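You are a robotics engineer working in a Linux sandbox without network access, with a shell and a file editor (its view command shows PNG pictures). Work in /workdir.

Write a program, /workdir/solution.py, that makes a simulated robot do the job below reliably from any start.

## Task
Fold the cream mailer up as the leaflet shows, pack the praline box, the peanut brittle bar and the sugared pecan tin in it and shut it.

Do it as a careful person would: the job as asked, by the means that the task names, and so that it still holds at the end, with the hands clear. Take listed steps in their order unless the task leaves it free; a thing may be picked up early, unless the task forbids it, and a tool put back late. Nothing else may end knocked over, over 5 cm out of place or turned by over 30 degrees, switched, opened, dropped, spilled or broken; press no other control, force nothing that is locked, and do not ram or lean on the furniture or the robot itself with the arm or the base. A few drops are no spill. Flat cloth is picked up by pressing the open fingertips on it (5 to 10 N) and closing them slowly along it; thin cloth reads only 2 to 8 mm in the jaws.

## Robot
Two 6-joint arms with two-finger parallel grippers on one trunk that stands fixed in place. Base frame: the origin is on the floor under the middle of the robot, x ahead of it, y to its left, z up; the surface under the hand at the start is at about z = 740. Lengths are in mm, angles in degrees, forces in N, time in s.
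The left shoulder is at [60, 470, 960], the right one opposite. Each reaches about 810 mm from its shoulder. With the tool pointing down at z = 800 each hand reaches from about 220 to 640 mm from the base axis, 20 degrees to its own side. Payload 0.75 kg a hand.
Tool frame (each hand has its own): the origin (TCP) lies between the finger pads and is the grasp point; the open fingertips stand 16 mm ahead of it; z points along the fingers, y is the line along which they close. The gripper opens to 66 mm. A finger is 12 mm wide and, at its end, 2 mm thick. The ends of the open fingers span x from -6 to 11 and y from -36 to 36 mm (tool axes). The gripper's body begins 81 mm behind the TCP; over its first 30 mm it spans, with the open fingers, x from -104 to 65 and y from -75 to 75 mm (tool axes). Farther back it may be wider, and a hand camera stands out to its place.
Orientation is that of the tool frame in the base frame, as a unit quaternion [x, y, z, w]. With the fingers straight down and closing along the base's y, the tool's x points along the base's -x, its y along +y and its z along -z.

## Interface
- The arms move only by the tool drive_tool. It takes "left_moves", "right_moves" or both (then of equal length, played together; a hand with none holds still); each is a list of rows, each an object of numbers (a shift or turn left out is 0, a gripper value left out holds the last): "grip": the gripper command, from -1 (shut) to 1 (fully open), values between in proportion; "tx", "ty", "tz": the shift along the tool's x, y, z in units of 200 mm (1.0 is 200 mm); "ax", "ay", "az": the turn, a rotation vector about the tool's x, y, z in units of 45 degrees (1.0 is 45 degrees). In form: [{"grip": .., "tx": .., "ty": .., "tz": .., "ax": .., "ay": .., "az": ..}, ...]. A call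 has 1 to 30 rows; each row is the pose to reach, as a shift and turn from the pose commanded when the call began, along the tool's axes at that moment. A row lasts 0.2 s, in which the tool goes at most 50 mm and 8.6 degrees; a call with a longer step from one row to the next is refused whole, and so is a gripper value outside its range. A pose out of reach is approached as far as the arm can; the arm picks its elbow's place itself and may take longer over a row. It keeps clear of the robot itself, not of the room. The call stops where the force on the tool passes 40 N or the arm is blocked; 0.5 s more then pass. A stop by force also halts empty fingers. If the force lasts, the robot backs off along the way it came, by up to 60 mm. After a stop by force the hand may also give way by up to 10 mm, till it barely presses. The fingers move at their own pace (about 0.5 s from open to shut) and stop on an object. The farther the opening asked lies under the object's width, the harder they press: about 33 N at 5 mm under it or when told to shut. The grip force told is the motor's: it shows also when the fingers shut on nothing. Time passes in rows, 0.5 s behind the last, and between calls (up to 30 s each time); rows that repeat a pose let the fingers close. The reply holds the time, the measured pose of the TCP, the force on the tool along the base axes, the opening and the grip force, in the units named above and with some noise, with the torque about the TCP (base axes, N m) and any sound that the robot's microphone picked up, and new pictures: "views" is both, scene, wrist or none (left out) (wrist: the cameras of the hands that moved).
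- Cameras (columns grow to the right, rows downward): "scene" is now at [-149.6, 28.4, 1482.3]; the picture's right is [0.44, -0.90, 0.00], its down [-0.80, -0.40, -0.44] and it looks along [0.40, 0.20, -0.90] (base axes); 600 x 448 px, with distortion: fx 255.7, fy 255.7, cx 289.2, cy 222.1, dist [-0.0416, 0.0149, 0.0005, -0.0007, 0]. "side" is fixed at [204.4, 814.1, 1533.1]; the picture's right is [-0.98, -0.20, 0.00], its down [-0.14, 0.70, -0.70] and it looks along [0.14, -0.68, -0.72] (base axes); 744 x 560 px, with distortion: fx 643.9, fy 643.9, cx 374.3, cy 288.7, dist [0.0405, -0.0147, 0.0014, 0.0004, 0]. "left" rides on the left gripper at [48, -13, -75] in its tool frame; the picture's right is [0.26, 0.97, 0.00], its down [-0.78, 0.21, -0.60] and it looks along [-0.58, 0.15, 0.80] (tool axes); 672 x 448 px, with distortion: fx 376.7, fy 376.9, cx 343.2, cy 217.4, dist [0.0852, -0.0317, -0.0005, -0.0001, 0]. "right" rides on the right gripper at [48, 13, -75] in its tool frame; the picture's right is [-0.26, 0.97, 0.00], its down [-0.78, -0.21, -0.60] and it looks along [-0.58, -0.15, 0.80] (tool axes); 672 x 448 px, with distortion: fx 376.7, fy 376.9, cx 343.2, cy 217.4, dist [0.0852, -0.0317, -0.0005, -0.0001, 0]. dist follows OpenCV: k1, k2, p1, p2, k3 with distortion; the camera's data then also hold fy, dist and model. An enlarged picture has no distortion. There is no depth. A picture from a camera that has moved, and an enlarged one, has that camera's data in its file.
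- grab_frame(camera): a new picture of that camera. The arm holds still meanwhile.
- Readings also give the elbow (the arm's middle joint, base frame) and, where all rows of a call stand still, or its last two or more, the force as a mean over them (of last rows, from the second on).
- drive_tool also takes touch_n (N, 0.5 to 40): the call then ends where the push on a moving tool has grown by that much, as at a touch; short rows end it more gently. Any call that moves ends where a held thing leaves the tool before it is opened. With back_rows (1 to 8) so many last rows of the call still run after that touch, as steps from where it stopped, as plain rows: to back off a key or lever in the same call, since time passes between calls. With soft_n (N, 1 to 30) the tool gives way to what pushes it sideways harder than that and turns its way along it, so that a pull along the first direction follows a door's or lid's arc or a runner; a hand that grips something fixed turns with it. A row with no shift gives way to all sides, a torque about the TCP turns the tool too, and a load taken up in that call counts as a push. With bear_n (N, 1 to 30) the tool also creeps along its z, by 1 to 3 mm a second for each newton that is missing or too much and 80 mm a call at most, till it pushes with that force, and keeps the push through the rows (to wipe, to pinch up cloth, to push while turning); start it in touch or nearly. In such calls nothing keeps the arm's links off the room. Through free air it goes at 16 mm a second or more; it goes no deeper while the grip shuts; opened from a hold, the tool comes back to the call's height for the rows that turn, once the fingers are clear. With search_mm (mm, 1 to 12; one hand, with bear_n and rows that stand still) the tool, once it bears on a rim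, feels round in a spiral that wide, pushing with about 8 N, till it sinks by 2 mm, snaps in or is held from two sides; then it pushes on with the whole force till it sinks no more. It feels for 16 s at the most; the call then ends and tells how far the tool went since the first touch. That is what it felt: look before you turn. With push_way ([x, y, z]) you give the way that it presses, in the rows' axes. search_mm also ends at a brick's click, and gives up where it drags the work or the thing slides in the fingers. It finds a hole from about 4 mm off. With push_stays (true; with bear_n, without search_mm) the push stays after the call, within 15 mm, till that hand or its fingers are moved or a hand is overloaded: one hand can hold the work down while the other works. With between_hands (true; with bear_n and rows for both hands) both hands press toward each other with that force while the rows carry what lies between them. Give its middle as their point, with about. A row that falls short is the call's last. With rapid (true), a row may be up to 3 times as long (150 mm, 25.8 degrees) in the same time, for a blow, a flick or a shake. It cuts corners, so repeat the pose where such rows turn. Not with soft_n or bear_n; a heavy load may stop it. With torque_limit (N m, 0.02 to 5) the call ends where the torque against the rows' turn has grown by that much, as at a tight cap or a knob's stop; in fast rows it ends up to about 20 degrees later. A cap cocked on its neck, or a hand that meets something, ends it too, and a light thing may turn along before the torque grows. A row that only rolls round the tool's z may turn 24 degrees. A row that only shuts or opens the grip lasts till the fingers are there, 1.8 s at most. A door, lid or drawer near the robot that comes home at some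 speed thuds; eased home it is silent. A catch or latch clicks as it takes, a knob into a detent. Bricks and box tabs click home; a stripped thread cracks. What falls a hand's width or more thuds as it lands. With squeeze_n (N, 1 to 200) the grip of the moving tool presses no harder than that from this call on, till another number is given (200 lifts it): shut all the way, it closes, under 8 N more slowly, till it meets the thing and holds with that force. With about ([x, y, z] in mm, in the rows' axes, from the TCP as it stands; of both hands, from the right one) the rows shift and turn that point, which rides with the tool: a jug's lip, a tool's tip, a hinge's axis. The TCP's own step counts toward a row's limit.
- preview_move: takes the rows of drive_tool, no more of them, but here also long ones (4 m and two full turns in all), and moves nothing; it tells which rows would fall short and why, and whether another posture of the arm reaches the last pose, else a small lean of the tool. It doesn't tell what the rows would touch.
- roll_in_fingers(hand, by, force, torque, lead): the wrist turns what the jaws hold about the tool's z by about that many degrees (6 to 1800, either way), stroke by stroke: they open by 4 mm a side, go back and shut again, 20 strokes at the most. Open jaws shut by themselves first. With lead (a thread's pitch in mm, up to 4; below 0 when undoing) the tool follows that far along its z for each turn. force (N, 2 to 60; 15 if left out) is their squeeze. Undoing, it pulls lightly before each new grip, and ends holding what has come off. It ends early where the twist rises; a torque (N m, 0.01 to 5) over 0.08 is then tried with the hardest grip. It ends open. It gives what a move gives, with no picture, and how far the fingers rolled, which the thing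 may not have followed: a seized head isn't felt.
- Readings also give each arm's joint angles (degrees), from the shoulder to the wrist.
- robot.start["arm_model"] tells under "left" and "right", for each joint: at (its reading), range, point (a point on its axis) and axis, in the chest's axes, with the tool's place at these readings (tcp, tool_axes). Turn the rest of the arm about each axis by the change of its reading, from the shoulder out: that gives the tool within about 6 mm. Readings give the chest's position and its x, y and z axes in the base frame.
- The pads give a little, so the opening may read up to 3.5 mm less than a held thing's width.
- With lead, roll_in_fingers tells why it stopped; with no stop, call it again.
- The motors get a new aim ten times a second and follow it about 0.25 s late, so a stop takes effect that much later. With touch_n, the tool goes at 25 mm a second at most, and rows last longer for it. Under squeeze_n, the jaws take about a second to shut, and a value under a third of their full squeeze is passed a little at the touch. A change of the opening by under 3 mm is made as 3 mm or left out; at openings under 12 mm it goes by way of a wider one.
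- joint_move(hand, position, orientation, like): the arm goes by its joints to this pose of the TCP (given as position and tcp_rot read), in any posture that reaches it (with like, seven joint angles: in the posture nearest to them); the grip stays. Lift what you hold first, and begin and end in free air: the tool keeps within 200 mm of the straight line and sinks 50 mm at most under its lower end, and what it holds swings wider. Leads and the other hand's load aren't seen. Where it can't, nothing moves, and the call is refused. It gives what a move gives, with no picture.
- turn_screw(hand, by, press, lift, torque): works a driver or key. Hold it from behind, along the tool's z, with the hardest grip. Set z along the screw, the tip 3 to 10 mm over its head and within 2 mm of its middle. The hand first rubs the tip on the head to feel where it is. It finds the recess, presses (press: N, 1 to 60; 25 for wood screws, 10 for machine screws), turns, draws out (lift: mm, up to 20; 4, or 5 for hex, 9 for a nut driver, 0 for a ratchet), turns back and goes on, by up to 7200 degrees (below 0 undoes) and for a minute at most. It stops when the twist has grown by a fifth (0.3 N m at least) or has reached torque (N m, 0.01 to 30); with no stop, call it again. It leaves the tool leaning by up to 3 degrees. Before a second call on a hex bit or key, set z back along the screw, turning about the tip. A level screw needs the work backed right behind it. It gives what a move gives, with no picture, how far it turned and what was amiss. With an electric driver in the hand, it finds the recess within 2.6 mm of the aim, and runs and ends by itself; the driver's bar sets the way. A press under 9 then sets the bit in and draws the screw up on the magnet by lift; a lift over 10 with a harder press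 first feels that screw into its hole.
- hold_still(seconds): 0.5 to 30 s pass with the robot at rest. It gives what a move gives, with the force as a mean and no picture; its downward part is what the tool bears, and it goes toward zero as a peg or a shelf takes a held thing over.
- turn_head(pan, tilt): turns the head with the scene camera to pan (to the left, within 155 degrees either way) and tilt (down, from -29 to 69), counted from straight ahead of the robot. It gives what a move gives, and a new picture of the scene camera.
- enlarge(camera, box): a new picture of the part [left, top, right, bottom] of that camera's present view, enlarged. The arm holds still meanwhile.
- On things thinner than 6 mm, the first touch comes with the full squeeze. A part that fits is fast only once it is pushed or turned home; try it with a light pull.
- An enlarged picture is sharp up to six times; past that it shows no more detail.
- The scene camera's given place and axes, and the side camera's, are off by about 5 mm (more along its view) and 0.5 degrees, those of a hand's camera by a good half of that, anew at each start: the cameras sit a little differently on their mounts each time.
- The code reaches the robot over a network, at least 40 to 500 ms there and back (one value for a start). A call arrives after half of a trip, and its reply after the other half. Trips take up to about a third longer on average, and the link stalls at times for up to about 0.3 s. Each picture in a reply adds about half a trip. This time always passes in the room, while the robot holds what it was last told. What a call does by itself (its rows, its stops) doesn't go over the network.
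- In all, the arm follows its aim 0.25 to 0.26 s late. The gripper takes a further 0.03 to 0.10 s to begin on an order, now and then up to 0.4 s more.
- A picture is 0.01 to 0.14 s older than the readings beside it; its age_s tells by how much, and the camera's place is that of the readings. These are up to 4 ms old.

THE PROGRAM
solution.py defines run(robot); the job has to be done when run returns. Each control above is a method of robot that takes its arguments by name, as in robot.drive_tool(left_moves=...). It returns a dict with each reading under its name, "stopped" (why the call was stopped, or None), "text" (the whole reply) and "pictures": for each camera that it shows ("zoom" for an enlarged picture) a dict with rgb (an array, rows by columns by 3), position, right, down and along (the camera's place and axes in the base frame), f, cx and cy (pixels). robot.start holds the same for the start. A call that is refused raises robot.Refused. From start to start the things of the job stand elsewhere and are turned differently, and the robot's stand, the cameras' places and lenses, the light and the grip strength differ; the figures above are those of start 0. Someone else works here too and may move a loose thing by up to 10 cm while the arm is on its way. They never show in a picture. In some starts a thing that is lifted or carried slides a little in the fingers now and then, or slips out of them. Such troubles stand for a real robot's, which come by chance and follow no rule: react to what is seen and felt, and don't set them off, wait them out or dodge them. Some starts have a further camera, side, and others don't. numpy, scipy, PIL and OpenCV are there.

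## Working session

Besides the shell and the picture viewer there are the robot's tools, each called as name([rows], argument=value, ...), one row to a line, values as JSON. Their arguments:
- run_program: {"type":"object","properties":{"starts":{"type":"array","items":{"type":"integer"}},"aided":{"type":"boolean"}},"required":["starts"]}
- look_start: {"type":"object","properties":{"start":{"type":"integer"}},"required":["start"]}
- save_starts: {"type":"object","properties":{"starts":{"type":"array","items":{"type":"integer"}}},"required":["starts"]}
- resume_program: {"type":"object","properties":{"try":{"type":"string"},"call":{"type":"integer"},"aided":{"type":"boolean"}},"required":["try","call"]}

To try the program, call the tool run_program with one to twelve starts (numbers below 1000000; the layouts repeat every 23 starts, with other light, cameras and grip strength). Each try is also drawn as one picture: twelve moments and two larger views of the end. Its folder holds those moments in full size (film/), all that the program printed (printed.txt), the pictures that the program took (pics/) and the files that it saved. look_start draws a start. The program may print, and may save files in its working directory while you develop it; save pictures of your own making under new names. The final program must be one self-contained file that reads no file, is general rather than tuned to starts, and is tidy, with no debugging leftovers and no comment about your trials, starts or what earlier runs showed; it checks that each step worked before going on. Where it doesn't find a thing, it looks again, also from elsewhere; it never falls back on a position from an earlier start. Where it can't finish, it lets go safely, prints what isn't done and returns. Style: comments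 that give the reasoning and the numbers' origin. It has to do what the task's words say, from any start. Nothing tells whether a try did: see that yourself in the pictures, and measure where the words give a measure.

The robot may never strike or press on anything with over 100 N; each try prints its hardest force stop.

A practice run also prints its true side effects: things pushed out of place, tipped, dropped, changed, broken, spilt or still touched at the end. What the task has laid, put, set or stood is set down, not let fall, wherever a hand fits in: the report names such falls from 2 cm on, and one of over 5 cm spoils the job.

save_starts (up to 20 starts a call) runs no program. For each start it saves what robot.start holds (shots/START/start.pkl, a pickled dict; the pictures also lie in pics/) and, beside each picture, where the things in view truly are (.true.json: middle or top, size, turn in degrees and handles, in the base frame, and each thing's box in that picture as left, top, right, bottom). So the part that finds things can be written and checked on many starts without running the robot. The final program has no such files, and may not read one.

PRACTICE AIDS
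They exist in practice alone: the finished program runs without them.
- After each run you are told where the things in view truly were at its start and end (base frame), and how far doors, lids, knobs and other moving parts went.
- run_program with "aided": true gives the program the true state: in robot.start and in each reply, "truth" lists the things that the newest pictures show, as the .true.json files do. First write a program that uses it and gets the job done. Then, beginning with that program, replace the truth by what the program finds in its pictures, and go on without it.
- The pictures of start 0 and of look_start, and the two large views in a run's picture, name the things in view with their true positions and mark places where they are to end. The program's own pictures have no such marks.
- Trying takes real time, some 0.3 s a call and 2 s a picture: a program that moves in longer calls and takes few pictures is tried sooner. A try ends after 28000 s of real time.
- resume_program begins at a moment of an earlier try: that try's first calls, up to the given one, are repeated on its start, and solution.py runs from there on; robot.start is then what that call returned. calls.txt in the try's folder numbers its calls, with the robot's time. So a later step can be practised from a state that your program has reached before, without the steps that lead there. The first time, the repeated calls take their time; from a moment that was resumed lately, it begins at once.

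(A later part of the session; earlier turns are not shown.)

run_program(starts=[136,137,138,139,140,141,142,143,144,145,146,147])

```text
start 136: the program ran to its end; ended at 1184 s after 678 calls; force stops 0; side effects: none; picture: runs/083_start136/film.png
truly, at the start (base frame, mm): cream mailer middle [298.0, -169.0, 741.0], turned -127.0 degrees; praline box middle [295.0, 252.0, 748.0], turned 66.0 degrees; cream mailer inside top [301.0, -172.0, 743.0], turned -127.0 degrees; peanut brittle bar middle [411.0, -469.0, 748.0], turned 98.0 degrees; sugared pecan tin middle [281.0, -463.0, 748.0], turned 180.0 degrees; cream mailer left front ear middle [306.0, -38.0, 741.0], turned to -0.0 degrees (shut 90.0, open 0.0); cream mailer left outer wall middle [374.0, -70.0, 741.0], turned to -0.0 degrees (shut 90.0, open 0.0); cream mailer front wall middle [238.0, -123.0, 741.0], turned to 0.0 degrees (shut 90.0, open 0.0); cream mailer left wall top middle [395.0, -42.0, 741.0], turned to -0.0 degrees (shut 90.0, open 0.0); cream mailer left inner wall middle [416.0, -15.0, 741.0], turned to -0.0 degrees (shut 90.0, open 0.0); cream mailer left back ear middle [423.0, -128.0, 741.0], turned to 0.0 degrees (shut 90.0, open 0.0); cream mailer right lid wing middle [352.0, -343.0, 741.0], turned to 0.0 degrees (shut 90.0, open 0.0); cream mailer right back ear middle [290.0, -301.0, 741.0], turned to 0.0 degrees (shut 90.0, open 0.0); cream mailer back wall middle [358.0, -215.0, 741.0], turned to -0.0 degrees (shut 90.0, open 0.0); cream mailer right outer wall middle [222.0, -268.0, 741.0], turned to -0.0 degrees (shut 90.0, open 0.0); cream mailer left lid wing middle [480.0, -177.0, 741.0], turned to 0.0 degrees (shut 90.0, open 0.0)
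truly, at the end (base frame, mm): cream mailer middle [369.0, 5.0, 741.0], turned -88.0 degrees; praline box middle [380.0, 3.0, 751.0], turned 93.0 degrees; cream mailer inside top [373.0, 5.0, 743.0], turned -88.0 degrees; peanut brittle bar middle [372.0, 8.0, 767.0], turned -87.0 degrees; sugared pecan tin middle [375.0, 6.0, 783.0], turned -9.0 degrees; cream mailer left wall top middle [365.0, 95.0, 805.0], turned to 88.4 degrees (shut 90.0, open 0.0); cream mailer right wall top middle [372.0, -86.0, 805.0], turned to 89.4 degrees (shut 90.0, open 0.0); cream mailer left front ear middle [340.0, 94.0, 772.0], turned to 89.3 degrees (shut 90.0, open 0.0); cream mailer left outer wall middle [365.0, 98.0, 773.0], turned to 89.6 degrees (shut 90.0, open 0.0)
truly, parts that move: cream mailer left front ear turns from 90 (shut) to 0 (open) degrees: -0 at the start, -3.6 to 147.5 on the way, 89.3 at the end; cream mailer left outer wall turns from 90 (shut) to 0 (open) degrees: -0 at the start, -0 to 90.4 on the way, 89.6 at the end; cream mailer front wall turns from 90 (shut) to 0 (open) degrees: 0 at the start, 0 to 136.4 on the way, 89.3 at the end; cream mailer left wall top turns from 90 (shut) to 0 (open) degrees: -0 at the start, -0 to 91 on the way, 88.4 at the end; cream mailer left inner wall turns from 90 (shut) to 0 (open) degrees: -0 at the start, -0 to 109.9 on the way, 90.9 at the end; cream mailer left back ear turns from 90 (shut) to 0 (open) degrees: 0 at the start, -8.3 to 137.5 on the way, 89.3 at the end; cream mailer right lid wing turns from 90 (shut) to 0 (open) degrees: 0 at the start, -1 to 160.5 on the way, 94.8 at the end; cream mailer right back ear turns from 90 (shut) to 0 (open) degrees: 0 at the start, -1.2 to 136.1 on the way, 89.3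 at the end
The mailer is folded, packed and shut.

start 137: the program ran to its end; ended at 1001 s after 696 calls; force stops 0; side effects: none; picture: runs/083_start137/film.png
truly, at the start (base frame, mm): cream mailer middle [323.0, 11.0, 741.0], turned -100.0 degrees; praline box middle [552.0, 235.0, 748.0], turned -106.0 degrees; cream mailer inside top [327.0, 11.0, 743.0], turned -100.0 degrees; peanut brittle bar middle [444.0, -261.0, 748.0], turned 33.0 degrees; sugared pecan tin middle [249.0, -363.0, 748.0], turned -26.0 degrees; cream mailer left outer wall middle [344.0, 134.0, 741.0], turned to -0.0 degrees (shut 90.0, open 0.0); cream mailer left wall top middle [350.0, 169.0, 741.0], turned to -0.0 degrees (shut 90.0, open 0.0); cream mailer left front ear middle [269.0, 131.0, 741.0], turned to -0.0 degrees (shut 90.0, open 0.0); cream mailer left back ear middle [414.0, 106.0, 741.0], turned to 0.0 degrees (shut 90.0, open 0.0); cream mailer left inner wall middle [356.0, 202.0, 741.0], turned to -0.0 degrees (shut 90.0, open 0.0); cream mailer right inner wall middle [290.0, -180.0, 741.0], turned to -0.0 degrees (shut 90.0, open 0.0); cream mailer right wall top middle [296.0, -146.0, 741.0], turned to -0.0 degrees (shut 90.0, open 0.0); cream mailer front wall middle [249.0, 24.0, 741.0], turned to -0.0 degrees (shut 90.0, open 0.0); cream mailer right back ear middle [378.0, -109.0, 741.0], turned to 0.0 degrees (shut 90.0, open 0.0); cream mailer back wall middle [398.0, -2.0, 741.0], turned to -0.0 degrees (shut 90.0, open 0.0); cream mailer right outer wall middle [302.0, -112.0, 741.0], turned to -0.0 degrees (shut 90.0, open 0.0)
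truly, at the end (base frame, mm): cream mailer middle [374.0, 1.0, 741.0], turned -89.0 degrees; cream mailer inside top [378.0, 1.0, 743.0], turned -89.0 degrees; peanut brittle bar middle [379.0, 4.0, 767.0], turned 91.0 degrees; sugared pecan tin middle [380.0, 1.0, 783.0], turned 24.0 degrees; cream mailer left wall top middle [372.0, 92.0, 805.0], turned to 88.5 degrees (shut 90.0, open 0.0); cream mailer right wall top middle [375.0, -89.0, 805.0], turned to 89.5 degrees (shut 90.0, open 0.0); cream mailer left front ear middle [346.0, 91.0, 772.0], turned to 89.3 degrees (shut 90.0, open 0.0); cream mailer left outer wall middle [372.0, 95.0, 773.0], turned to 89.6 degrees (shut 90.0, open 0.0); cream mailer right front ear middle [350.0, -89.0, 772.0], turned to 89.3 degrees (shut 90.0, open 0.0); cream mailer right outer wall middle [375.0, -92.0, 773.0], turned to 89.6 degrees (shut 90.0, open 0.0)
truly, parts that move: cream mailer left outer wall turns from 90 (shut) to 0 (open) degrees: -0 at the start, -0 to 90.5 on the way, 89.6 at the end; cream mailer left wall top turns from 90 (shut) to 0 (open) degrees: -0 at the start, -0 to 94.6 on the way, 88.5 at the end; cream mailer left front ear turns from 90 (shut) to 0 (open) degrees: -0 at the start, -14.9 to 142.2 on the way, 89.3 at the end; cream mailer left back ear turns from 90 (shut) to 0 (open) degrees: 0 at the start, -9.6 to 138.1 on the way, 89.3 at the end; cream mailer left inner wall turns from 90 (shut) to 0 (open) degrees: -0 at the start, -0 to 107.1 on the way, 90.8 at the end; cream mailer right inner wall turns from 90 (shut) to 0 (open) degrees: -0 at the start, -0 to 110.2 on the way, 89.8 at the end; cream mailer right wall top turns from 90 (shut) to 0 (open) degrees: -0 at the start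, -0 to 95 on the way, 89.5 at the end; cream mailer front wall turns from 90 (shut) to 0 (open) degrees: -0 at the start, -0 to 142.1 on the way, 89.3 at the end
The mailer is folded, packed and shut.

start 138: the program ran to its end; ended at 1302 s after 831 calls; force stops 0; side effects: none; picture: runs/083_start138/film.png
truly, at the start (base frame, mm): cream mailer middle [423.0, 87.0, 741.0], turned 103.0 degrees; praline box middle [403.0, 437.0, 748.0], turned 63.0 degrees; cream mailer inside top [419.0, 86.0, 743.0], turned 103.0 degrees; peanut brittle bar middle [350.0, -135.0, 748.0], turned -164.0 degrees; sugared pecan tin middle [234.0, -153.0, 748.0], turned -90.0 degrees; cream mailer right wall top middle [388.0, 243.0, 741.0], turned to -0.0 degrees (shut 90.0, open 0.0); cream mailer right outer wall middle [396.0, 209.0, 741.0], turned to -0.0 degrees (shut 90.0, open 0.0); cream mailer right inner wall middle [381.0, 276.0, 741.0], turned to -0.0 degrees (shut 90.0, open 0.0); cream mailer right back ear middle [327.0, 177.0, 741.0], turned to 0.0 degrees (shut 90.0, open 0.0); cream mailer right front ear middle [471.0, 210.0, 741.0], turned to -0.0 degrees (shut 90.0, open 0.0); cream mailer right lid wing middle [255.0, 157.0, 741.0], turned to 0.0 degrees (shut 90.0, open 0.0); cream mailer back wall middle [349.0, 71.0, 741.0], turned to -0.0 degrees (shut 90.0, open 0.0); cream mailer front wall middle [496.0, 104.0, 741.0], turned to -0.0 degrees (shut 90.0, open 0.0); cream mailer left lid wing middle [301.0, -47.0, 741.0], turned to 0.0 degrees (shut 90.0, open 0.0); cream mailer lid middle [277.0, 54.0, 741.0], turned to -0.0 degrees (shut 90.0, open 0.0); cream mailer left back ear middle [375.0, -35.0, 741.0], turned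 to 0.0 degrees (shut 90.0, open 0.0)
truly, at the end (base frame, mm): cream mailer middle [370.0, 0.0, 741.0], turned -91.0 degrees; praline box middle [381.0, -1.0, 751.0], turned -92.0 degrees; cream mailer inside top [374.0, 0.0, 743.0], turned -91.0 degrees; peanut brittle bar middle [375.0, 2.0, 767.0], turned -91.0 degrees; sugared pecan tin middle [377.0, 1.0, 783.0], turned -64.0 degrees; cream mailer left wall top middle [372.0, 90.0, 805.0], turned to 88.5 degrees (shut 90.0, open 0.0); cream mailer right wall top middle [368.0, -90.0, 805.0], turned to 89.3 degrees (shut 90.0, open 0.0); cream mailer left front ear middle [347.0, 91.0, 772.0], turned to 89.3 degrees (shut 90.0, open 0.0); cream mailer left outer wall middle [372.0, 94.0, 773.0], turned to 89.6 degrees (shut 90.0, open 0.0); cream mailer right outer wall middle [368.0, -93.0, 773.0], turned to 89.6 degrees (shut 90.0, open 0.0)
truly, parts that move: cream mailer right wall top turns from 90 (shut) to 0 (open) degrees: -0 at the start, -0 to 92.8 on the way, 89.3 at the end; cream mailer right outer wall turns from 90 (shut) to 0 (open) degrees: -0 at the start, -0 to 90.4 on the way, 89.6 at the end; cream mailer right inner wall turns from 90 (shut) to 0 (open) degrees: -0 at the start, -0 to 109 on the way, 90 at the end; cream mailer right back ear turns from 90 (shut) to 0 (open) degrees: 0 at the start, -1.2 to 136.1 on the way, 89.3 at the end; cream mailer right front ear turns from 90 (shut) to 0 (open) degrees: -0 at the start, -9.7 to 143.9 on the way, 89.3 at the end; cream mailer right lid wing turns from 90 (shut) to 0 (open) degrees: 0 at the start, -2.6 to 161.1 on the way, 95 at the end; cream mailer back wall turns from 90 (shut) to 0 (open) degrees: -0 at the start, -0 to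 140.5 on the way, 91 at the end; cream mailer front wall turns from 90 (shut) to 0 (open) degrees: -0 at the start, -0 to 139.6 on the way, 89.3 at the end
The mailer is folded, packed and shut.

start 139: the program ran to its end; ended at 1092 s after 681 calls; force stops 0; side effects: none; picture: runs/083_start139/film.png
truly, at the start (base frame, mm): cream mailer middle [366.0, -117.0, 741.0], turned -70.0 degrees; praline box middle [508.0, 364.0, 748.0], turned 168.0 degrees; cream mailer inside top [370.0, -116.0, 743.0], turned -70.0 degrees; peanut brittle bar middle [544.0, -358.0, 748.0], turned 175.0 degrees; sugared pecan tin middle [301.0, -341.0, 748.0], turned -105.0 degrees; cream mailer left inner wall middle [302.0, 66.0, 741.0], turned to -0.0 degrees (shut 90.0, open 0.0); cream mailer left wall top middle [313.0, 34.0, 741.0], turned to -0.0 degrees (shut 90.0, open 0.0); cream mailer left outer wall middle [325.0, 1.0, 741.0], turned to -0.0 degrees (shut 90.0, open 0.0); cream mailer left back ear middle [399.0, 10.0, 741.0], turned to 0.0 degrees (shut 90.0, open 0.0); cream mailer left lid wing middle [471.0, 31.0, 741.0], turned to 0.0 degrees (shut 90.0, open 0.0); cream mailer left front ear middle [260.0, -39.0, 741.0], turned to -0.0 degrees (shut 90.0, open 0.0); cream mailer back wall middle [438.0, -92.0, 741.0], turned to -0.0 degrees (shut 90.0, open 0.0); cream mailer right inner wall middle [431.0, -300.0, 741.0], turned to -0.0 degrees (shut 90.0, open 0.0); cream mailer lid middle [507.0, -67.0, 741.0], turned to -0.0 degrees (shut 90.0, open 0.0); cream mailer front wall middle [295.0, -142.0, 741.0], turned to 0.0 degrees (shut 90.0, open 0.0); cream mailer right wall top middle [420.0, -268.0, 741.0], turned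 to -0.0 degrees (shut 90.0, open 0.0)
truly, at the end (base frame, mm): cream mailer middle [376.0, 2.0, 741.0], turned -89.0 degrees; praline box middle [387.0, 1.0, 751.0], turned 91.0 degrees; cream mailer inside top [380.0, 2.0, 743.0], turned -89.0 degrees; peanut brittle bar middle [382.0, 3.0, 767.0], turned -89.0 degrees; sugared pecan tin middle [384.0, 1.0, 783.0], turned -83.0 degrees; cream mailer left wall top middle [374.0, 92.0, 805.0], turned to 88.4 degrees (shut 90.0, open 0.0); cream mailer right wall top middle [377.0, -88.0, 805.0], turned to 89.3 degrees (shut 90.0, open 0.0); cream mailer left front ear middle [349.0, 92.0, 772.0], turned to 89.3 degrees (shut 90.0, open 0.0); cream mailer left outer wall middle [374.0, 96.0, 773.0], turned to 89.6 degrees (shut 90.0, open 0.0); cream mailer right front ear middle [352.0, -88.0, 772.0], turned to 89.3 degrees (shut 90.0, open 0.0)
truly, parts that move: cream mailer left inner wall turns from 90 (shut) to 0 (open) degrees: -0 at the start, -0 to 110.1 on the way, 90.9 at the end; cream mailer left wall top turns from 90 (shut) to 0 (open) degrees: -0 at the start, -0 to 91.9 on the way, 88.4 at the end; cream mailer left outer wall turns from 90 (shut) to 0 (open) degrees: -0 at the start, -0 to 90.4 on the way, 89.6 at the end; cream mailer left back ear turns from 90 (shut) to 0 (open) degrees: 0 at the start, -9.2 to 135.9 on the way, 89.3 at the end; cream mailer left lid wing turns from 90 (shut) to 0 (open) degrees: 0 at the start, 0 to 160.8 on the way, 94.9 at the end; cream mailer left front ear turns from 90 (shut) to 0 (open) degrees: -0 at the start, -12 to 139.5 on the way, 89.3 at the end; cream mailer back wall turns from 90 (shut) to 0 (open) degrees: -0 at the start, -0 to 140.7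 on the way, 91 at the end; cream mailer right inner wall turns from 90 (shut) to 0 (open) degrees: -0 at the start, -0 to 108.1 on the way, 90 at the end
The mailer is folded, packed and shut.

start 140: the program ran to its end; ended at 1173 s after 769 calls; force stops 0; side effects: none; picture: runs/083_start140/film.png
truly, at the start (base frame, mm): cream mailer middle [393.0, 25.0, 741.0], turned -55.0 degrees; praline box middle [513.0, 268.0, 748.0], turned -62.0 degrees; cream mailer inside top [397.0, 27.0, 743.0], turned -55.0 degrees; peanut brittle bar middle [635.0, -218.0, 748.0], turned 145.0 degrees; sugared pecan tin middle [400.0, -270.0, 748.0], turned -157.0 degrees; cream mailer left outer wall middle [321.0, 127.0, 741.0], turned to -0.0 degrees (shut 90.0, open 0.0); cream mailer left wall top middle [301.0, 156.0, 741.0], turned to -0.0 degrees (shut 90.0, open 0.0); cream mailer left back ear middle [391.0, 157.0, 741.0], turned to 0.0 degrees (shut 90.0, open 0.0); cream mailer left inner wall middle [281.0, 183.0, 741.0], turned to -0.0 degrees (shut 90.0, open 0.0); cream mailer left front ear middle [270.0, 71.0, 741.0], turned to -0.0 degrees (shut 90.0, open 0.0); cream mailer right front ear middle [396.0, -106.0, 741.0], turned to -0.0 degrees (shut 90.0, open 0.0); cream mailer back wall middle [455.0, 69.0, 741.0], turned to -0.0 degrees (shut 90.0, open 0.0); cream mailer left lid wing middle [454.0, 196.0, 741.0], turned to 0.0 degrees (shut 90.0, open 0.0); cream mailer right wall top middle [486.0, -105.0, 741.0], turned to -0.0 degrees (shut 90.0, open 0.0); cream mailer front wall middle [332.0, -18.0, 741.0], turned to 0.0 degrees (shut 90.0, open 0.0); cream mailer right inner wall middle [505.0, -133.0, 741.0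], turned to -0.0 degrees (shut 90.0, open 0.0)
truly, at the end (base frame, mm): cream mailer middle [380.0, -7.0, 741.0], turned -92.0 degrees; praline box middle [391.0, -5.0, 751.0], turned -91.0 degrees; cream mailer inside top [384.0, -7.0, 743.0], turned -92.0 degrees; peanut brittle bar middle [388.0, -2.0, 767.0], turned -92.0 degrees; sugared pecan tin middle [389.0, -5.0, 783.0], turned -100.0 degrees; cream mailer right wall top middle [377.0, -97.0, 805.0], turned to 89.4 degrees (shut 90.0, open 0.0); cream mailer right front ear middle [352.0, -96.0, 772.0], turned to 89.3 degrees (shut 90.0, open 0.0); cream mailer left wall top middle [382.0, 84.0, 805.0], turned to 88.4 degrees (shut 90.0, open 0.0); cream mailer right outer wall middle [377.0, -100.0, 773.0], turned to 89.6 degrees (shut 90.0, open 0.0); cream mailer right inner wall middle [377.0, -93.0, 774.0], turned to 90.0 degrees (shut 90.0, open 0.0); cream mailer left front ear middle [357.0, 84.0, 772.0], turned to 89.3 degrees (shut 90.0, open 0.0); cream mailer right lid wing middle [380.0, -87.0, 780.0], turned to 94.9 degrees (shut 90.0, open 0.0); cream mailer right back ear middle [402.0, -97.0, 771.0], turned to 89.3 degrees (shut 90.0, open 0.0); cream mailer left outer wall middle [382.0, 87.0, 773.0], turned to 89.6 degrees (shut 90.0, open 0.0)
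truly, parts that move: cream mailer left outer wall turns from 90 (shut) to 0 (open) degrees: -0 at the start, -0 to 90.5 on the way, 89.6 at the end; cream mailer left wall top turns from 90 (shut) to 0 (open) degrees: -0 at the start, -0 to 92.2 on the way, 88.4 at the end; cream mailer left back ear turns from 90 (shut) to 0 (open) degrees: 0 at the start, -9.6 to 136.3 on the way, 89.3 at the end; cream mailer left inner wall turns from 90 (shut) to 0 (open) degrees: -0 at the start, -0 to 109.7 on the way, 90.9 at the end; cream mailer left front ear turns from 90 (shut) to 0 (open) degrees: -0 at the start, -20.7 to 140.6 on the way, 89.3 at the end; cream mailer right front ear turns from 90 (shut) to 0 (open) degrees: -0 at the start, -20.7 to 143.3 on the way, 89.3 at the end; cream mailer back wall turns from 90 (shut) to 0 (open) degrees: -0 at the start, -0 to 140.8 on the way, 91 at the end; cream mailer left lid wing turns from 90 (shut) to 0 (open) degrees: 0 at the start, -0.8 to 160.8 on the way, 94.9 at the end
Trying to pack the peanut brittle bar: the arm was stopped in row 5 (right hand): the held thing left the tool; the commanded pose is now the measured one
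The mailer is folded, packed and shut.

start 141: the program ran to its end; ended at 1147 s after 713 calls; force stops 0; side effects: none; picture: runs/083_start141/film.png
truly, at the start (base frame, mm): cream mailer middle [372.0, 39.0, 741.0], turned -96.0 degrees; praline box middle [591.0, 386.0, 748.0], turned 170.0 degrees; cream mailer inside top [376.0, 38.0, 743.0], turned -96.0 degrees; peanut brittle bar middle [656.0, -142.0, 748.0], turned 159.0 degrees; sugared pecan tin middle [380.0, -303.0, 748.0], turned -49.0 degrees; cream mailer right inner wall middle [353.0, -154.0, 741.0], turned to -0.0 degrees (shut 90.0, open 0.0); cream mailer right wall top middle [357.0, -120.0, 741.0], turned to -0.0 degrees (shut 90.0, open 0.0); cream mailer right outer wall middle [360.0, -86.0, 741.0], turned to -0.0 degrees (shut 90.0, open 0.0); cream mailer right back ear middle [435.0, -77.0, 741.0], turned to 0.0 degrees (shut 90.0, open 0.0); cream mailer right front ear middle [288.0, -62.0, 741.0], turned to -0.0 degrees (shut 90.0, open 0.0); cream mailer right lid wing middle [510.0, -80.0, 741.0], turned to 0.0 degrees (shut 90.0, open 0.0); cream mailer back wall middle [448.0, 31.0, 741.0], turned to -0.0 degrees (shut 90.0, open 0.0); cream mailer left front ear middle [309.0, 154.0, 741.0], turned to -0.0 degrees (shut 90.0, open 0.0); cream mailer left outer wall middle [384.0, 163.0, 741.0], turned to -0.0 degrees (shut 90.0, open 0.0); cream mailer left wall top middle [388.0, 198.0, 741.0], turned to -0.0 degrees (shut 90.0, open 0.0); cream mailer front wall middle [297.0, 46.0, 741.0], turned to -0.0 degrees (shut 90.0, open 0.0)
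truly, at the end (base frame, mm): cream mailer middle [380.0, -5.0, 741.0], turned -92.0 degrees; praline box middle [391.0, -6.0, 751.0], turned 89.0 degrees; cream mailer inside top [384.0, -5.0, 743.0], turned -92.0 degrees; peanut brittle bar middle [384.0, -4.0, 767.0], turned -91.0 degrees; sugared pecan tin middle [386.0, -4.0, 783.0], turned 11.0 degrees; cream mailer right wall top middle [378.0, -95.0, 805.0], turned to 89.4 degrees (shut 90.0, open 0.0); cream mailer left wall top middle [383.0, 85.0, 805.0], turned to 88.5 degrees (shut 90.0, open 0.0); cream mailer right front ear middle [353.0, -94.0, 772.0], turned to 89.3 degrees (shut 90.0, open 0.0); cream mailer right outer wall middle [378.0, -98.0, 773.0], turned to 89.6 degrees (shut 90.0, open 0.0); cream mailer left front ear middle [357.0, 86.0, 772.0], turned to 89.3 degrees (shut 90.0, open 0.0)
truly, parts that move: cream mailer right inner wall turns from 90 (shut) to 0 (open) degrees: -0 at the start, -0 to 109.5 on the way, 89.9 at the end; cream mailer right wall top turns from 90 (shut) to 0 (open) degrees: -0 at the start, -0 to 91.2 on the way, 89.4 at the end; cream mailer right outer wall turns from 90 (shut) to 0 (open) degrees: -0 at the start, -0 to 90.4 on the way, 89.6 at the end; cream mailer right back ear turns from 90 (shut) to 0 (open) degrees: 0 at the start, -1.2 to 138 on the way, 89.3 at the end; cream mailer right front ear turns from 90 (shut) to 0 (open) degrees: -0 at the start, -6.3 to 144.8 on the way, 89.3 at the end; cream mailer right lid wing turns from 90 (shut) to 0 (open) degrees: 0 at the start, -0.3 to 159.9 on the way, 93.1 at the end; cream mailer back wall turns from 90 (shut) to 0 (open) degrees: -0 at the start, -0 to 139.9 on the way, 91 at the end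; cream mailer left front ear turns from 90 (shut) to 0 (open) degrees: -0 at the start, -6.3 to 142 on the way, 89.3 at the end
The mailer is folded, packed and shut.

start 142: the program ran to its end; ended at 1079 s after 655 calls; force stops 0; side effects: none; picture: runs/083_start142/film.png
truly, at the start (base frame, mm): cream mailer middle [353.0, -24.0, 741.0], turned -94.0 degrees; praline box middle [559.0, 249.0, 748.0], turned 8.0 degrees; cream mailer inside top [357.0, -25.0, 743.0], turned -94.0 degrees; peanut brittle bar middle [390.0, -325.0, 748.0], turned 33.0 degrees; sugared pecan tin middle [629.0, -235.0, 748.0], turned 49.0 degrees; cream mailer left wall top middle [363.0, 135.0, 741.0], turned to -0.0 degrees (shut 90.0, open 0.0); cream mailer left outer wall middle [361.0, 100.0, 741.0], turned to -0.0 degrees (shut 90.0, open 0.0); cream mailer left inner wall middle [366.0, 169.0, 741.0], turned to -0.0 degrees (shut 90.0, open 0.0); cream mailer left back ear middle [434.0, 80.0, 741.0], turned to 0.0 degrees (shut 90.0, open 0.0); cream mailer left front ear middle [287.0, 89.0, 741.0], turned to -0.0 degrees (shut 90.0, open 0.0); cream mailer left lid wing middle [508.0, 70.0, 741.0], turned to 0.0 degrees (shut 90.0, open 0.0); cream mailer back wall middle [429.0, -29.0, 741.0], turned to -0.0 degrees (shut 90.0, open 0.0); cream mailer front wall middle [278.0, -20.0, 741.0], turned to -0.0 degrees (shut 90.0, open 0.0); cream mailer lid middle [503.0, -34.0, 741.0], turned to -0.0 degrees (shut 90.0, open 0.0); cream mailer tuck flap middle [573.0, -38.0, 741.0], turned to -0.0 degrees (shut 90.0, open 0.0); cream mailer right inner wall middle [341.0, -218.0, 741.0], turned to -0.0 degrees (shut 90.0, open 0.0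)
truly, at the end (base frame, mm): cream mailer middle [369.0, -7.0, 741.0], turned -89.0 degrees; praline box middle [379.0, -7.0, 751.0], turned -89.0 degrees; cream mailer inside top [373.0, -7.0, 743.0], turned -89.0 degrees; peanut brittle bar middle [374.0, -6.0, 767.0], turned 91.0 degrees; sugared pecan tin middle [376.0, -4.0, 783.0], turned 118.0 degrees; cream mailer right wall top middle [371.0, -97.0, 805.0], turned to 89.4 degrees (shut 90.0, open 0.0); cream mailer right front ear middle [345.0, -97.0, 772.0], turned to 89.3 degrees (shut 90.0, open 0.0); cream mailer right outer wall middle [371.0, -100.0, 773.0], turned to 89.6 degrees (shut 90.0, open 0.0); cream mailer left wall top middle [368.0, 84.0, 805.0], turned to 87.6 degrees (shut 90.0, open 0.0); cream mailer right inner wall middle [371.0, -93.0, 774.0], turned to 90.0 degrees (shut 90.0, open 0.0)
truly, parts that move: cream mailer left wall top turns from 90 (shut) to 0 (open) degrees: -0 at the start, -0.7 to 90.8 on the way, 87.6 at the end; cream mailer left outer wall turns from 90 (shut) to 0 (open) degrees: -0 at the start, -0 to 90.5 on the way, 89.6 at the end; cream mailer left inner wall turns from 90 (shut) to 0 (open) degrees: -0 at the start, -0.8 to 109.6 on the way, 91.7 at the end; cream mailer left back ear turns from 90 (shut) to 0 (open) degrees: 0 at the start, -9.1 to 136.5 on the way, 89.3 at the end; cream mailer left front ear turns from 90 (shut) to 0 (open) degrees: -0 at the start, -6.8 to 144.4 on the way, 89.3 at the end; cream mailer left lid wing turns from 90 (shut) to 0 (open) degrees: 0 at the start, -0.5 to 160.8 on the way, 94.9 at the end; cream mailer back wall turns from 90 (shut) to 0 (open) degrees: -0 at the start, -0 to 140.7 on the way, 91.1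 at the end; cream mailer front wall turns from 90 (shut) to 0 (open) degrees: -0 at the start, -0 to 138.2 on the way, 89.3 at the end
The mailer is folded, packed and shut.

start 143: the program ran to its end; ended at 1060 s after 666 calls; force stops 0; side effects: none; picture: runs/083_start143/film.png
truly, at the start (base frame, mm): cream mailer middle [356.0, 12.0, 741.0], turned -109.0 degrees; praline box middle [561.0, 233.0, 748.0], turned 77.0 degrees; cream mailer inside top [360.0, 10.0, 743.0], turned -109.0 degrees; peanut brittle bar middle [530.0, -249.0, 748.0], turned 124.0 degrees; sugared pecan tin middle [449.0, -355.0, 748.0], turned 42.0 degrees; cream mailer right inner wall middle [295.0, -172.0, 741.0], turned to -0.0 degrees (shut 90.0, open 0.0); cream mailer right wall top middle [305.0, -140.0, 741.0], turned to -0.0 degrees (shut 90.0, open 0.0); cream mailer right back ear middle [392.0, -115.0, 741.0], turned to 0.0 degrees (shut 90.0, open 0.0); cream mailer right outer wall middle [317.0, -107.0, 741.0], turned to -0.0 degrees (shut 90.0, open 0.0); cream mailer right lid wing middle [464.0, -135.0, 741.0], turned to 0.0 degrees (shut 90.0, open 0.0); cream mailer front wall middle [285.0, 36.0, 741.0], turned to 0.0 degrees (shut 90.0, open 0.0); cream mailer left front ear middle [321.0, 139.0, 741.0], turned to -0.0 degrees (shut 90.0, open 0.0); cream mailer right front ear middle [252.0, -68.0, 741.0], turned to -0.0 degrees (shut 90.0, open 0.0); cream mailer left outer wall middle [396.0, 130.0, 741.0], turned to -0.0 degrees (shut 90.0, open 0.0); cream mailer left wall top middle [407.0, 163.0, 741.0], turned to -0.0 degrees (shut 90.0, open 0.0); cream mailer left inner wall middle [418.0, 195.0, 741.0], turned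 to -0.0 degrees (shut 90.0, open 0.0)
truly, at the end (base frame, mm): cream mailer middle [379.0, -1.0, 741.0], turned -89.0 degrees; praline box middle [391.0, -4.0, 751.0], turned 91.0 degrees; cream mailer inside top [383.0, -1.0, 743.0], turned -89.0 degrees; peanut brittle bar middle [385.0, 3.0, 767.0], turned -89.0 degrees; sugared pecan tin middle [385.0, 2.0, 783.0], turned 116.0 degrees; cream mailer right wall top middle [380.0, -91.0, 805.0], turned to 89.4 degrees (shut 90.0, open 0.0); cream mailer right front ear middle [355.0, -91.0, 772.0], turned to 89.3 degrees (shut 90.0, open 0.0); cream mailer right outer wall middle [380.0, -94.0, 773.0], turned to 89.6 degrees (shut 90.0, open 0.0); cream mailer left wall top middle [378.0, 90.0, 805.0], turned to 88.5 degrees (shut 90.0, open 0.0); cream mailer right inner wall middle [380.0, -87.0, 774.0], turned to 89.9 degrees (shut 90.0, open 0.0)
truly, parts that move: cream mailer right inner wall turns from 90 (shut) to 0 (open) degrees: -0 at the start, -0 to 110.3 on the way, 89.9 at the end; cream mailer right wall top turns from 90 (shut) to 0 (open) degrees: -0 at the start, -0 to 94.7 on the way, 89.4 at the end; cream mailer right back ear turns from 90 (shut) to 0 (open) degrees: 0 at the start, -1.2 to 137.2 on the way, 89.3 at the end; cream mailer right outer wall turns from 90 (shut) to 0 (open) degrees: -0 at the start, -0 to 90.4 on the way, 89.6 at the end; cream mailer right lid wing turns from 90 (shut) to 0 (open) degrees: 0 at the start, 0 to 163.4 on the way, 94.2 at the end; cream mailer front wall turns from 90 (shut) to 0 (open) degrees: 0 at the start, 0 to 140.4 on the way, 89.3 at the end; cream mailer left front ear turns from 90 (shut) to 0 (open) degrees: -0 at the start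, -11.5 to 147.3 on the way, 89.3 at the end; cream mailer right front ear turns from 90 (shut) to 0 (open) degrees: -0 at the start, -11.5 to 138.5 on the way, 89.3 at the end
The mailer is folded, packed and shut.

start 144: the program ran to its end; ended at 1461 s after 801 calls; force stops 0; side effects: none; picture: runs/083_start144/film.png
truly, at the start (base frame, mm): cream mailer middle [323.0, 45.0, 741.0], turned -109.0 degrees; praline box middle [503.0, 301.0, 748.0], turned -162.0 degrees; cream mailer inside top [327.0, 44.0, 743.0], turned -109.0 degrees; peanut brittle bar middle [404.0, -244.0, 748.0], turned -141.0 degrees; sugared pecan tin middle [536.0, -156.0, 748.0], turned -4.0 degrees; cream mailer left outer wall middle [364.0, 163.0, 741.0], turned to -0.0 degrees (shut 90.0, open 0.0); cream mailer left front ear middle [289.0, 172.0, 741.0], turned to -0.0 degrees (shut 90.0, open 0.0); cream mailer left wall top middle [375.0, 196.0, 741.0], turned to -0.0 degrees (shut 90.0, open 0.0); cream mailer front wall middle [252.0, 69.0, 741.0], turned to -0.0 degrees (shut 90.0, open 0.0); cream mailer left back ear middle [429.0, 124.0, 741.0], turned to 0.0 degrees (shut 90.0, open 0.0); cream mailer left inner wall middle [386.0, 228.0, 741.0], turned to -0.0 degrees (shut 90.0, open 0.0); cream mailer back wall middle [395.0, 20.0, 741.0], turned to -0.0 degrees (shut 90.0, open 0.0); cream mailer left lid wing middle [498.0, 96.0, 741.0], turned to 0.0 degrees (shut 90.0, open 0.0); cream mailer lid middle [465.0, -4.0, 741.0], turned to -0.0 degrees (shut 90.0, open 0.0); cream mailer right front ear middle [218.0, -34.0, 741.0], turned to -0.0 degrees (shut 90.0, open 0.0); cream mailer right inner wall middle [261.0, -138.0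, 741.0], turned to -0.0 degrees (shut 90.0, open 0.0)
truly, at the end (base frame, mm): cream mailer middle [376.0, -3.0, 741.0], turned -92.0 degrees; praline box middle [388.0, -3.0, 751.0], turned 89.0 degrees; cream mailer inside top [380.0, -3.0, 743.0], turned -92.0 degrees; sugared pecan tin middle [381.0, -3.0, 783.0], turned 52.0 degrees; cream mailer right wall top middle [373.0, -93.0, 805.0], turned to 89.4 degrees (shut 90.0, open 0.0); cream mailer left wall top middle [378.0, 87.0, 805.0], turned to 87.5 degrees (shut 90.0, open 0.0); cream mailer right front ear middle [348.0, -92.0, 772.0], turned to 89.3 degrees (shut 90.0, open 0.0); cream mailer right outer wall middle [373.0, -96.0, 773.0], turned to 89.6 degrees (shut 90.0, open 0.0); cream mailer left front ear middle [353.0, 88.0, 772.0], turned to 89.3 degrees (shut 90.0, open 0.0)
truly, parts that move: cream mailer left outer wall turns from 90 (shut) to 0 (open) degrees: -0 at the start, -0 to 90.5 on the way, 89.6 at the end; cream mailer left front ear turns from 90 (shut) to 0 (open) degrees: -0 at the start, -4.5 to 137 on the way, 89.3 at the end; cream mailer left wall top turns from 90 (shut) to 0 (open) degrees: -0 at the start, -0 to 92.8 on the way, 87.5 at the end; cream mailer front wall turns from 90 (shut) to 0 (open) degrees: -0 at the start, -0 to 137 on the way, 89.3 at the end; cream mailer left back ear turns from 90 (shut) to 0 (open) degrees: 0 at the start, -8.6 to 136.1 on the way, 89.3 at the end; cream mailer left inner wall turns from 90 (shut) to 0 (open) degrees: -0 at the start, -0 to 111 on the way, 91.8 at the end; cream mailer back wall turns from 90 (shut) to 0 (open) degrees: -0 at the start, -0 to 140.4 on the way, 91 at the end; cream mailer left lid wing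 turns from 90 (shut) to 0 (open) degrees: 0 at the start, -1.6 to 161 on the way, 95.4 at the end
Trying to pack the peanut brittle bar: the arm was stopped in row 10 (right hand): the held thing left the tool; the commanded pose is now the measured one
The mailer is folded, packed and shut.

start 145: the program ran to its end; ended at 1257 s after 780 calls; force stops 0; side effects: none; picture: runs/083_start145/film.png
truly, at the start (base frame, mm): cream mailer middle [337.0, -65.0, 741.0], turned -52.0 degrees; praline box middle [584.0, 300.0, 748.0], turned 10.0 degrees; cream mailer inside top [340.0, -63.0, 743.0], turned -52.0 degrees; peanut brittle bar middle [504.0, -276.0, 748.0], turned 68.0 degrees; sugared pecan tin middle [394.0, -313.0, 748.0], turned 43.0 degrees; cream mailer right front ear middle [346.0, -196.0, 741.0], turned to -0.0 degrees (shut 90.0, open 0.0); cream mailer right outer wall middle [414.0, -164.0, 741.0], turned to -0.0 degrees (shut 90.0, open 0.0); cream mailer right wall top middle [435.0, -191.0, 741.0], turned to -0.0 degrees (shut 90.0, open 0.0); cream mailer right inner wall middle [456.0, -218.0, 741.0], turned to -0.0 degrees (shut 90.0, open 0.0); cream mailer front wall middle [278.0, -111.0, 741.0], turned to 0.0 degrees (shut 90.0, open 0.0); cream mailer right back ear middle [462.0, -106.0, 741.0], turned to 0.0 degrees (shut 90.0, open 0.0); cream mailer back wall middle [397.0, -19.0, 741.0], turned to -0.0 degrees (shut 90.0, open 0.0); cream mailer left outer wall middle [261.0, 34.0, 741.0], turned to -0.0 degrees (shut 90.0, open 0.0); cream mailer left wall top middle [239.0, 61.0, 741.0], turned to -0.0 degrees (shut 90.0, open 0.0); cream mailer left back ear middle [329.0, 66.0, 741.0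], turned to 0.0 degrees (shut 90.0, open 0.0); cream mailer left inner wall middle [218.0, 88.0, 741.0], turned to -0.0 degrees (shut 90.0, open 0.0)
truly, at the end (base frame, mm): cream mailer middle [375.0, -4.0, 741.0], turned -92.0 degrees; praline box middle [385.0, -9.0, 751.0], turned -92.0 degrees; cream mailer inside top [379.0, -5.0, 743.0], turned -92.0 degrees; peanut brittle bar middle [381.0, -4.0, 767.0], turned 88.0 degrees; sugared pecan tin middle [382.0, -2.0, 783.0], turned 85.0 degrees; cream mailer right wall top middle [373.0, -95.0, 805.0], turned to 89.4 degrees (shut 90.0, open 0.0); cream mailer left wall top middle [378.0, 86.0, 805.0], turned to 88.4 degrees (shut 90.0, open 0.0); cream mailer left front ear middle [353.0, 86.0, 772.0], turned to 89.3 degrees (shut 90.0, open 0.0); cream mailer right front ear middle [347.0, -94.0, 772.0], turned to 89.3 degrees (shut 90.0, open 0.0); cream mailer right outer wall middle [373.0, -98.0, 773.0], turned to 89.6 degrees (shut 90.0, open 0.0); cream mailer left outer wall middle [378.0, 89.0, 773.0], turned to 89.6 degrees (shut 90.0, open 0.0)
truly, parts that move: cream mailer right front ear turns from 90 (shut) to 0 (open) degrees: -0 at the start, -9.7 to 140.7 on the way, 89.3 at the end; cream mailer right outer wall turns from 90 (shut) to 0 (open) degrees: -0 at the start, -0 to 90.4 on the way, 89.6 at the end; cream mailer right wall top turns from 90 (shut) to 0 (open) degrees: -0 at the start, -0 to 92.2 on the way, 89.4 at the end; cream mailer right inner wall turns from 90 (shut) to 0 (open) degrees: -0 at the start, -0 to 108.4 on the way, 90 at the end; cream mailer front wall turns from 90 (shut) to 0 (open) degrees: 0 at the start, 0 to 139.6 on the way, 89.3 at the end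; cream mailer right back ear turns from 90 (shut) to 0 (open) degrees: 0 at the start, -1.2 to 136.4 on the way, 89.3 at the end; cream mailer back wall turns from 90 (shut) to 0 (open) degrees: -0 at the start, -0 to 140.6 on the way, 91 at the end; cream mailer left outer wall turns from 90 (shut) to 0 (open) degrees: -0 at the start, -0 to 90.5 on the way, 89.6 at the end
Trying to pack the sugared pecan tin: the arm was stopped in row 3 (right hand): the held thing left the tool; the commanded pose is now the measured one
The mailer is folded, packed and shut.

start 146: the program ran to its end; ended at 1153 s after 724 calls; force stops 0; side effects: none; picture: runs/083_start146/film.png
truly, at the start (base frame, mm): cream mailer middle [345.0, -20.0, 741.0], turned -82.0 degrees; praline box middle [389.0, 372.0, 748.0], turned 133.0 degrees; cream mailer inside top [349.0, -19.0, 743.0], turned -82.0 degrees; peanut brittle bar middle [514.0, -241.0, 748.0], turned -21.0 degrees; sugared pecan tin middle [386.0, -298.0, 748.0], turned -5.0 degrees; cream mailer left outer wall middle [327.0, 104.0, 741.0], turned to -0.0 degrees (shut 90.0, open 0.0); cream mailer left wall top middle [322.0, 138.0, 741.0], turned to -0.0 degrees (shut 90.0, open 0.0); cream mailer left back ear middle [402.0, 99.0, 741.0], turned to 0.0 degrees (shut 90.0, open 0.0); cream mailer left front ear middle [256.0, 77.0, 741.0], turned to -0.0 degrees (shut 90.0, open 0.0); cream mailer left inner wall middle [317.0, 172.0, 741.0], turned to -0.0 degrees (shut 90.0, open 0.0); cream mailer right inner wall middle [373.0, -212.0, 741.0], turned to -0.0 degrees (shut 90.0, open 0.0); cream mailer right wall top middle [368.0, -178.0, 741.0], turned to -0.0 degrees (shut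 90.0, open 0.0); cream mailer back wall middle [420.0, -9.0, 741.0], turned to -0.0 degrees (shut 90.0, open 0.0); cream mailer right outer wall middle [363.0, -144.0, 741.0], turned to -0.0 degrees (shut 90.0, open 0.0); cream mailer front wall middle [270.0, -31.0, 741.0], turned to 0.0 degrees (shut 90.0, open 0.0); cream mailer left lid wing middle [476.0, 105.0, 741.0], turned to 0.0 degrees (shut 90.0, open 0.0)
truly, at the end (base frame, mm): cream mailer middle [371.0, 6.0, 741.0], turned -89.0 degrees; praline box middle [383.0, 5.0, 751.0], turned 91.0 degrees; cream mailer inside top [375.0, 6.0, 743.0], turned -89.0 degrees; peanut brittle bar middle [376.0, 9.0, 767.0], turned 91.0 degrees; sugared pecan tin middle [377.0, 6.0, 783.0], turned 59.0 degrees; cream mailer left wall top middle [370.0, 96.0, 805.0], turned to 88.4 degrees (shut 90.0, open 0.0); cream mailer left front ear middle [344.0, 96.0, 772.0], turned to 89.3 degrees (shut 90.0, open 0.0); cream mailer right wall top middle [373.0, -84.0, 805.0], turned to 89.3 degrees (shut 90.0, open 0.0); cream mailer left outer wall middle [370.0, 100.0, 773.0], turned to 89.6 degrees (shut 90.0, open 0.0); cream mailer left inner wall middle [370.0, 93.0, 774.0], turned to 90.9 degrees (shut 90.0, open 0.0)
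truly, parts that move: cream mailer left outer wall turns from 90 (shut) to 0 (open) degrees: -0 at the start, -0 to 90.5 on the way, 89.6 at the end; cream mailer left wall top turns from 90 (shut) to 0 (open) degrees: -0 at the start, -0 to 91.5 on the way, 88.4 at the end; cream mailer left back ear turns from 90 (shut) to 0 (open) degrees: 0 at the start, -8.9 to 138 on the way, 89.3 at the end; cream mailer left front ear turns from 90 (shut) to 0 (open) degrees: -0 at the start, -5.9 to 141.8 on the way, 89.3 at the end; cream mailer left inner wall turns from 90 (shut) to 0 (open) degrees: -0 at the start, -0 to 106.4 on the way, 90.9 at the end; cream mailer right inner wall turns from 90 (shut) to 0 (open) degrees: -0 at the start, -0 to 109.1 on the way, 90 at the end; cream mailer right wall top turns from 90 (shut) to 0 (open) degrees: -0 at the start, -0 to 92.4 on the way, 89.3 at the end; cream mailer back wall turns from 90 (shut) to 0 (open) degrees: -0 at the start, -0 to 140.6 on the way, 91.1 at the end
The mailer is folded, packed and shut.

start 147: the program ran to its end; ended at 1299 s after 715 calls; force stops 0; side effects: none; picture: runs/083_start147/film.png
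truly, at the start (base frame, mm): cream mailer middle [379.0, -192.0, 741.0], turned -64.0 degrees; praline box middle [528.0, 174.0, 748.0], turned -74.0 degrees; cream mailer inside top [383.0, -190.0, 743.0], turned -64.0 degrees; peanut brittle bar middle [637.0, -479.0, 748.0], turned 50.0 degrees; sugared pecan tin middle [351.0, -407.0, 748.0], turned 122.0 degrees; cream mailer left inner wall middle [293.0, -18.0, 741.0], turned to -0.0 degrees (shut 90.0, open 0.0); cream mailer left wall top middle [308.0, -48.0, 741.0], turned to -0.0 degrees (shut 90.0, open 0.0); cream mailer left outer wall middle [324.0, -80.0, 741.0], turned to -0.0 degrees (shut 90.0, open 0.0); cream mailer left back ear middle [397.0, -61.0, 741.0], turned to 0.0 degrees (shut 90.0, open 0.0); cream mailer left front ear middle [265.0, -127.0, 741.0], turned to -0.0 degrees (shut 90.0, open 0.0); cream mailer left lid wing middle [466.0, -32.0, 741.0], turned to 0.0 degrees (shut 90.0, open 0.0); cream mailer back wall middle [447.0, -158.0, 741.0], turned to -0.0 degrees (shut 90.0, open 0.0); cream mailer front wall middle [311.0, -225.0, 741.0], turned to 0.0 degrees (shut 90.0, open 0.0); cream mailer right front ear middle [361.0, -322.0, 741.0], turned to -0.0 degrees (shut 90.0, open 0.0); cream mailer lid middle [513.0, -126.0, 741.0], turned to -0.0 degrees (shut 90.0, open 0.0); cream mailer right wall top middle [450.0, -335.0, 741.0], turned to -0.0 degrees (shut 90.0, open 0.0)
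truly, at the end (base frame, mm): cream mailer middle [379.0, 1.0, 741.0], turned -90.0 degrees; praline box middle [390.0, -2.0, 751.0], turned -90.0 degrees; cream mailer inside top [383.0, 1.0, 743.0], turned -90.0 degrees; peanut brittle bar middle [385.0, 9.0, 767.0], turned 90.0 degrees; sugared pecan tin middle [387.0, 3.0, 783.0], turned -119.0 degrees; cream mailer right wall top middle [380.0, -89.0, 805.0], turned to 89.3 degrees (shut 90.0, open 0.0); cream mailer left wall top middle [379.0, 91.0, 805.0], turned to 88.6 degrees (shut 90.0, open 0.0); cream mailer right front ear middle [354.0, -89.0, 772.0], turned to 89.3 degrees (shut 90.0, open 0.0); cream mailer right outer wall middle [380.0, -93.0, 773.0], turned to 89.6 degrees (shut 90.0, open 0.0); cream mailer left front ear middle [354.0, 91.0, 772.0], turned to 89.3 degrees (shut 90.0, open 0.0); cream mailer left outer wall middle [379.0, 94.0, 773.0], turned to 89.6 degrees (shut 90.0, open 0.0)
truly, parts that move: cream mailer left inner wall turns from 90 (shut) to 0 (open) degrees: -0 at the start, -0 to 108.8 on the way, 90.8 at the end; cream mailer left wall top turns from 90 (shut) to 0 (open) degrees: -0 at the start, -0 to 98.6 on the way, 88.6 at the end; cream mailer left outer wall turns from 90 (shut) to 0 (open) degrees: -0 at the start, -0 to 90.4 on the way, 89.6 at the end; cream mailer left back ear turns from 90 (shut) to 0 (open) degrees: 0 at the start, -9.2 to 135.2 on the way, 89.3 at the end; cream mailer left front ear turns from 90 (shut) to 0 (open) degrees: -0 at the start, -19.5 to 142.6 on the way, 89.3 at the end; cream mailer left lid wing turns from 90 (shut) to 0 (open) degrees: 0 at the start, 0 to 160.9 on the way, 94.1 at the end; cream mailer back wall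 turns from 90 (shut) to 0 (open) degrees: -0 at the start, -0 to 140.7 on the way, 91 at the end; cream mailer front wall turns from 90 (shut) to 0 (open) degrees: 0 at the start, 0 to 143.4 on the way, 89.3 at the end
The mailer is folded, packed and shut.
```

```bash
cd /workdir && cat exp/ends.py && python exp/ends.py 083 && ls runs/083_start144 runs/083_start144/film && ls runs/083_start144/pics | wc -l
```

```text
import sys,glob,cv2,numpy as np
ims=[]
for d in sorted(glob.glob(f'/workdir/runs/{sys.argv[1]}_*')):
    L=sorted(glob.glob(d+'/pics/*_left.png'),key=lambda f:int(f.split('/')[-1].split('_')[0]))[-1]; Zm=sorted(glob.glob(d+'/pics/*_zoom.png'),key=lambda f:int(f.split('/')[-1].split('_')[0]))[-1]
    a=cv2.resize(cv2.imread(L)[90:350,200:500],(208,180)); z=cv2.imread(Zm); h,w=z.shape[:2]; z=cv2.resize(z[int(h*.35):int(h*.95),int(w*.2):int(w*.8)],(208,180))
    o=np.hstack([a,z]); cv2.putText(o,d.split('start')[1],(3,15),0,.55,(0,255,255),2); ims.append(o)
while len(ims)%3: ims.append(0*ims[0])
cv2.imwrite('/workdir/tmp/a.png',np.vstack([np.hstack(ims[i:i+3]) for i in range(0,len(ims),3)]))
runs/083_start144:
calls.txt
film
film.png
pics
printed.txt
solution.py

runs/083_start144/film:
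00_0s.png
01_47s.png
02_84s.png
03_140s.png
04_229s.png
05_321s.png
06_509s.png
07_666s.png
08_824s.png
09_1018s.png
10_1191s.png
11_1461s.png
264
```

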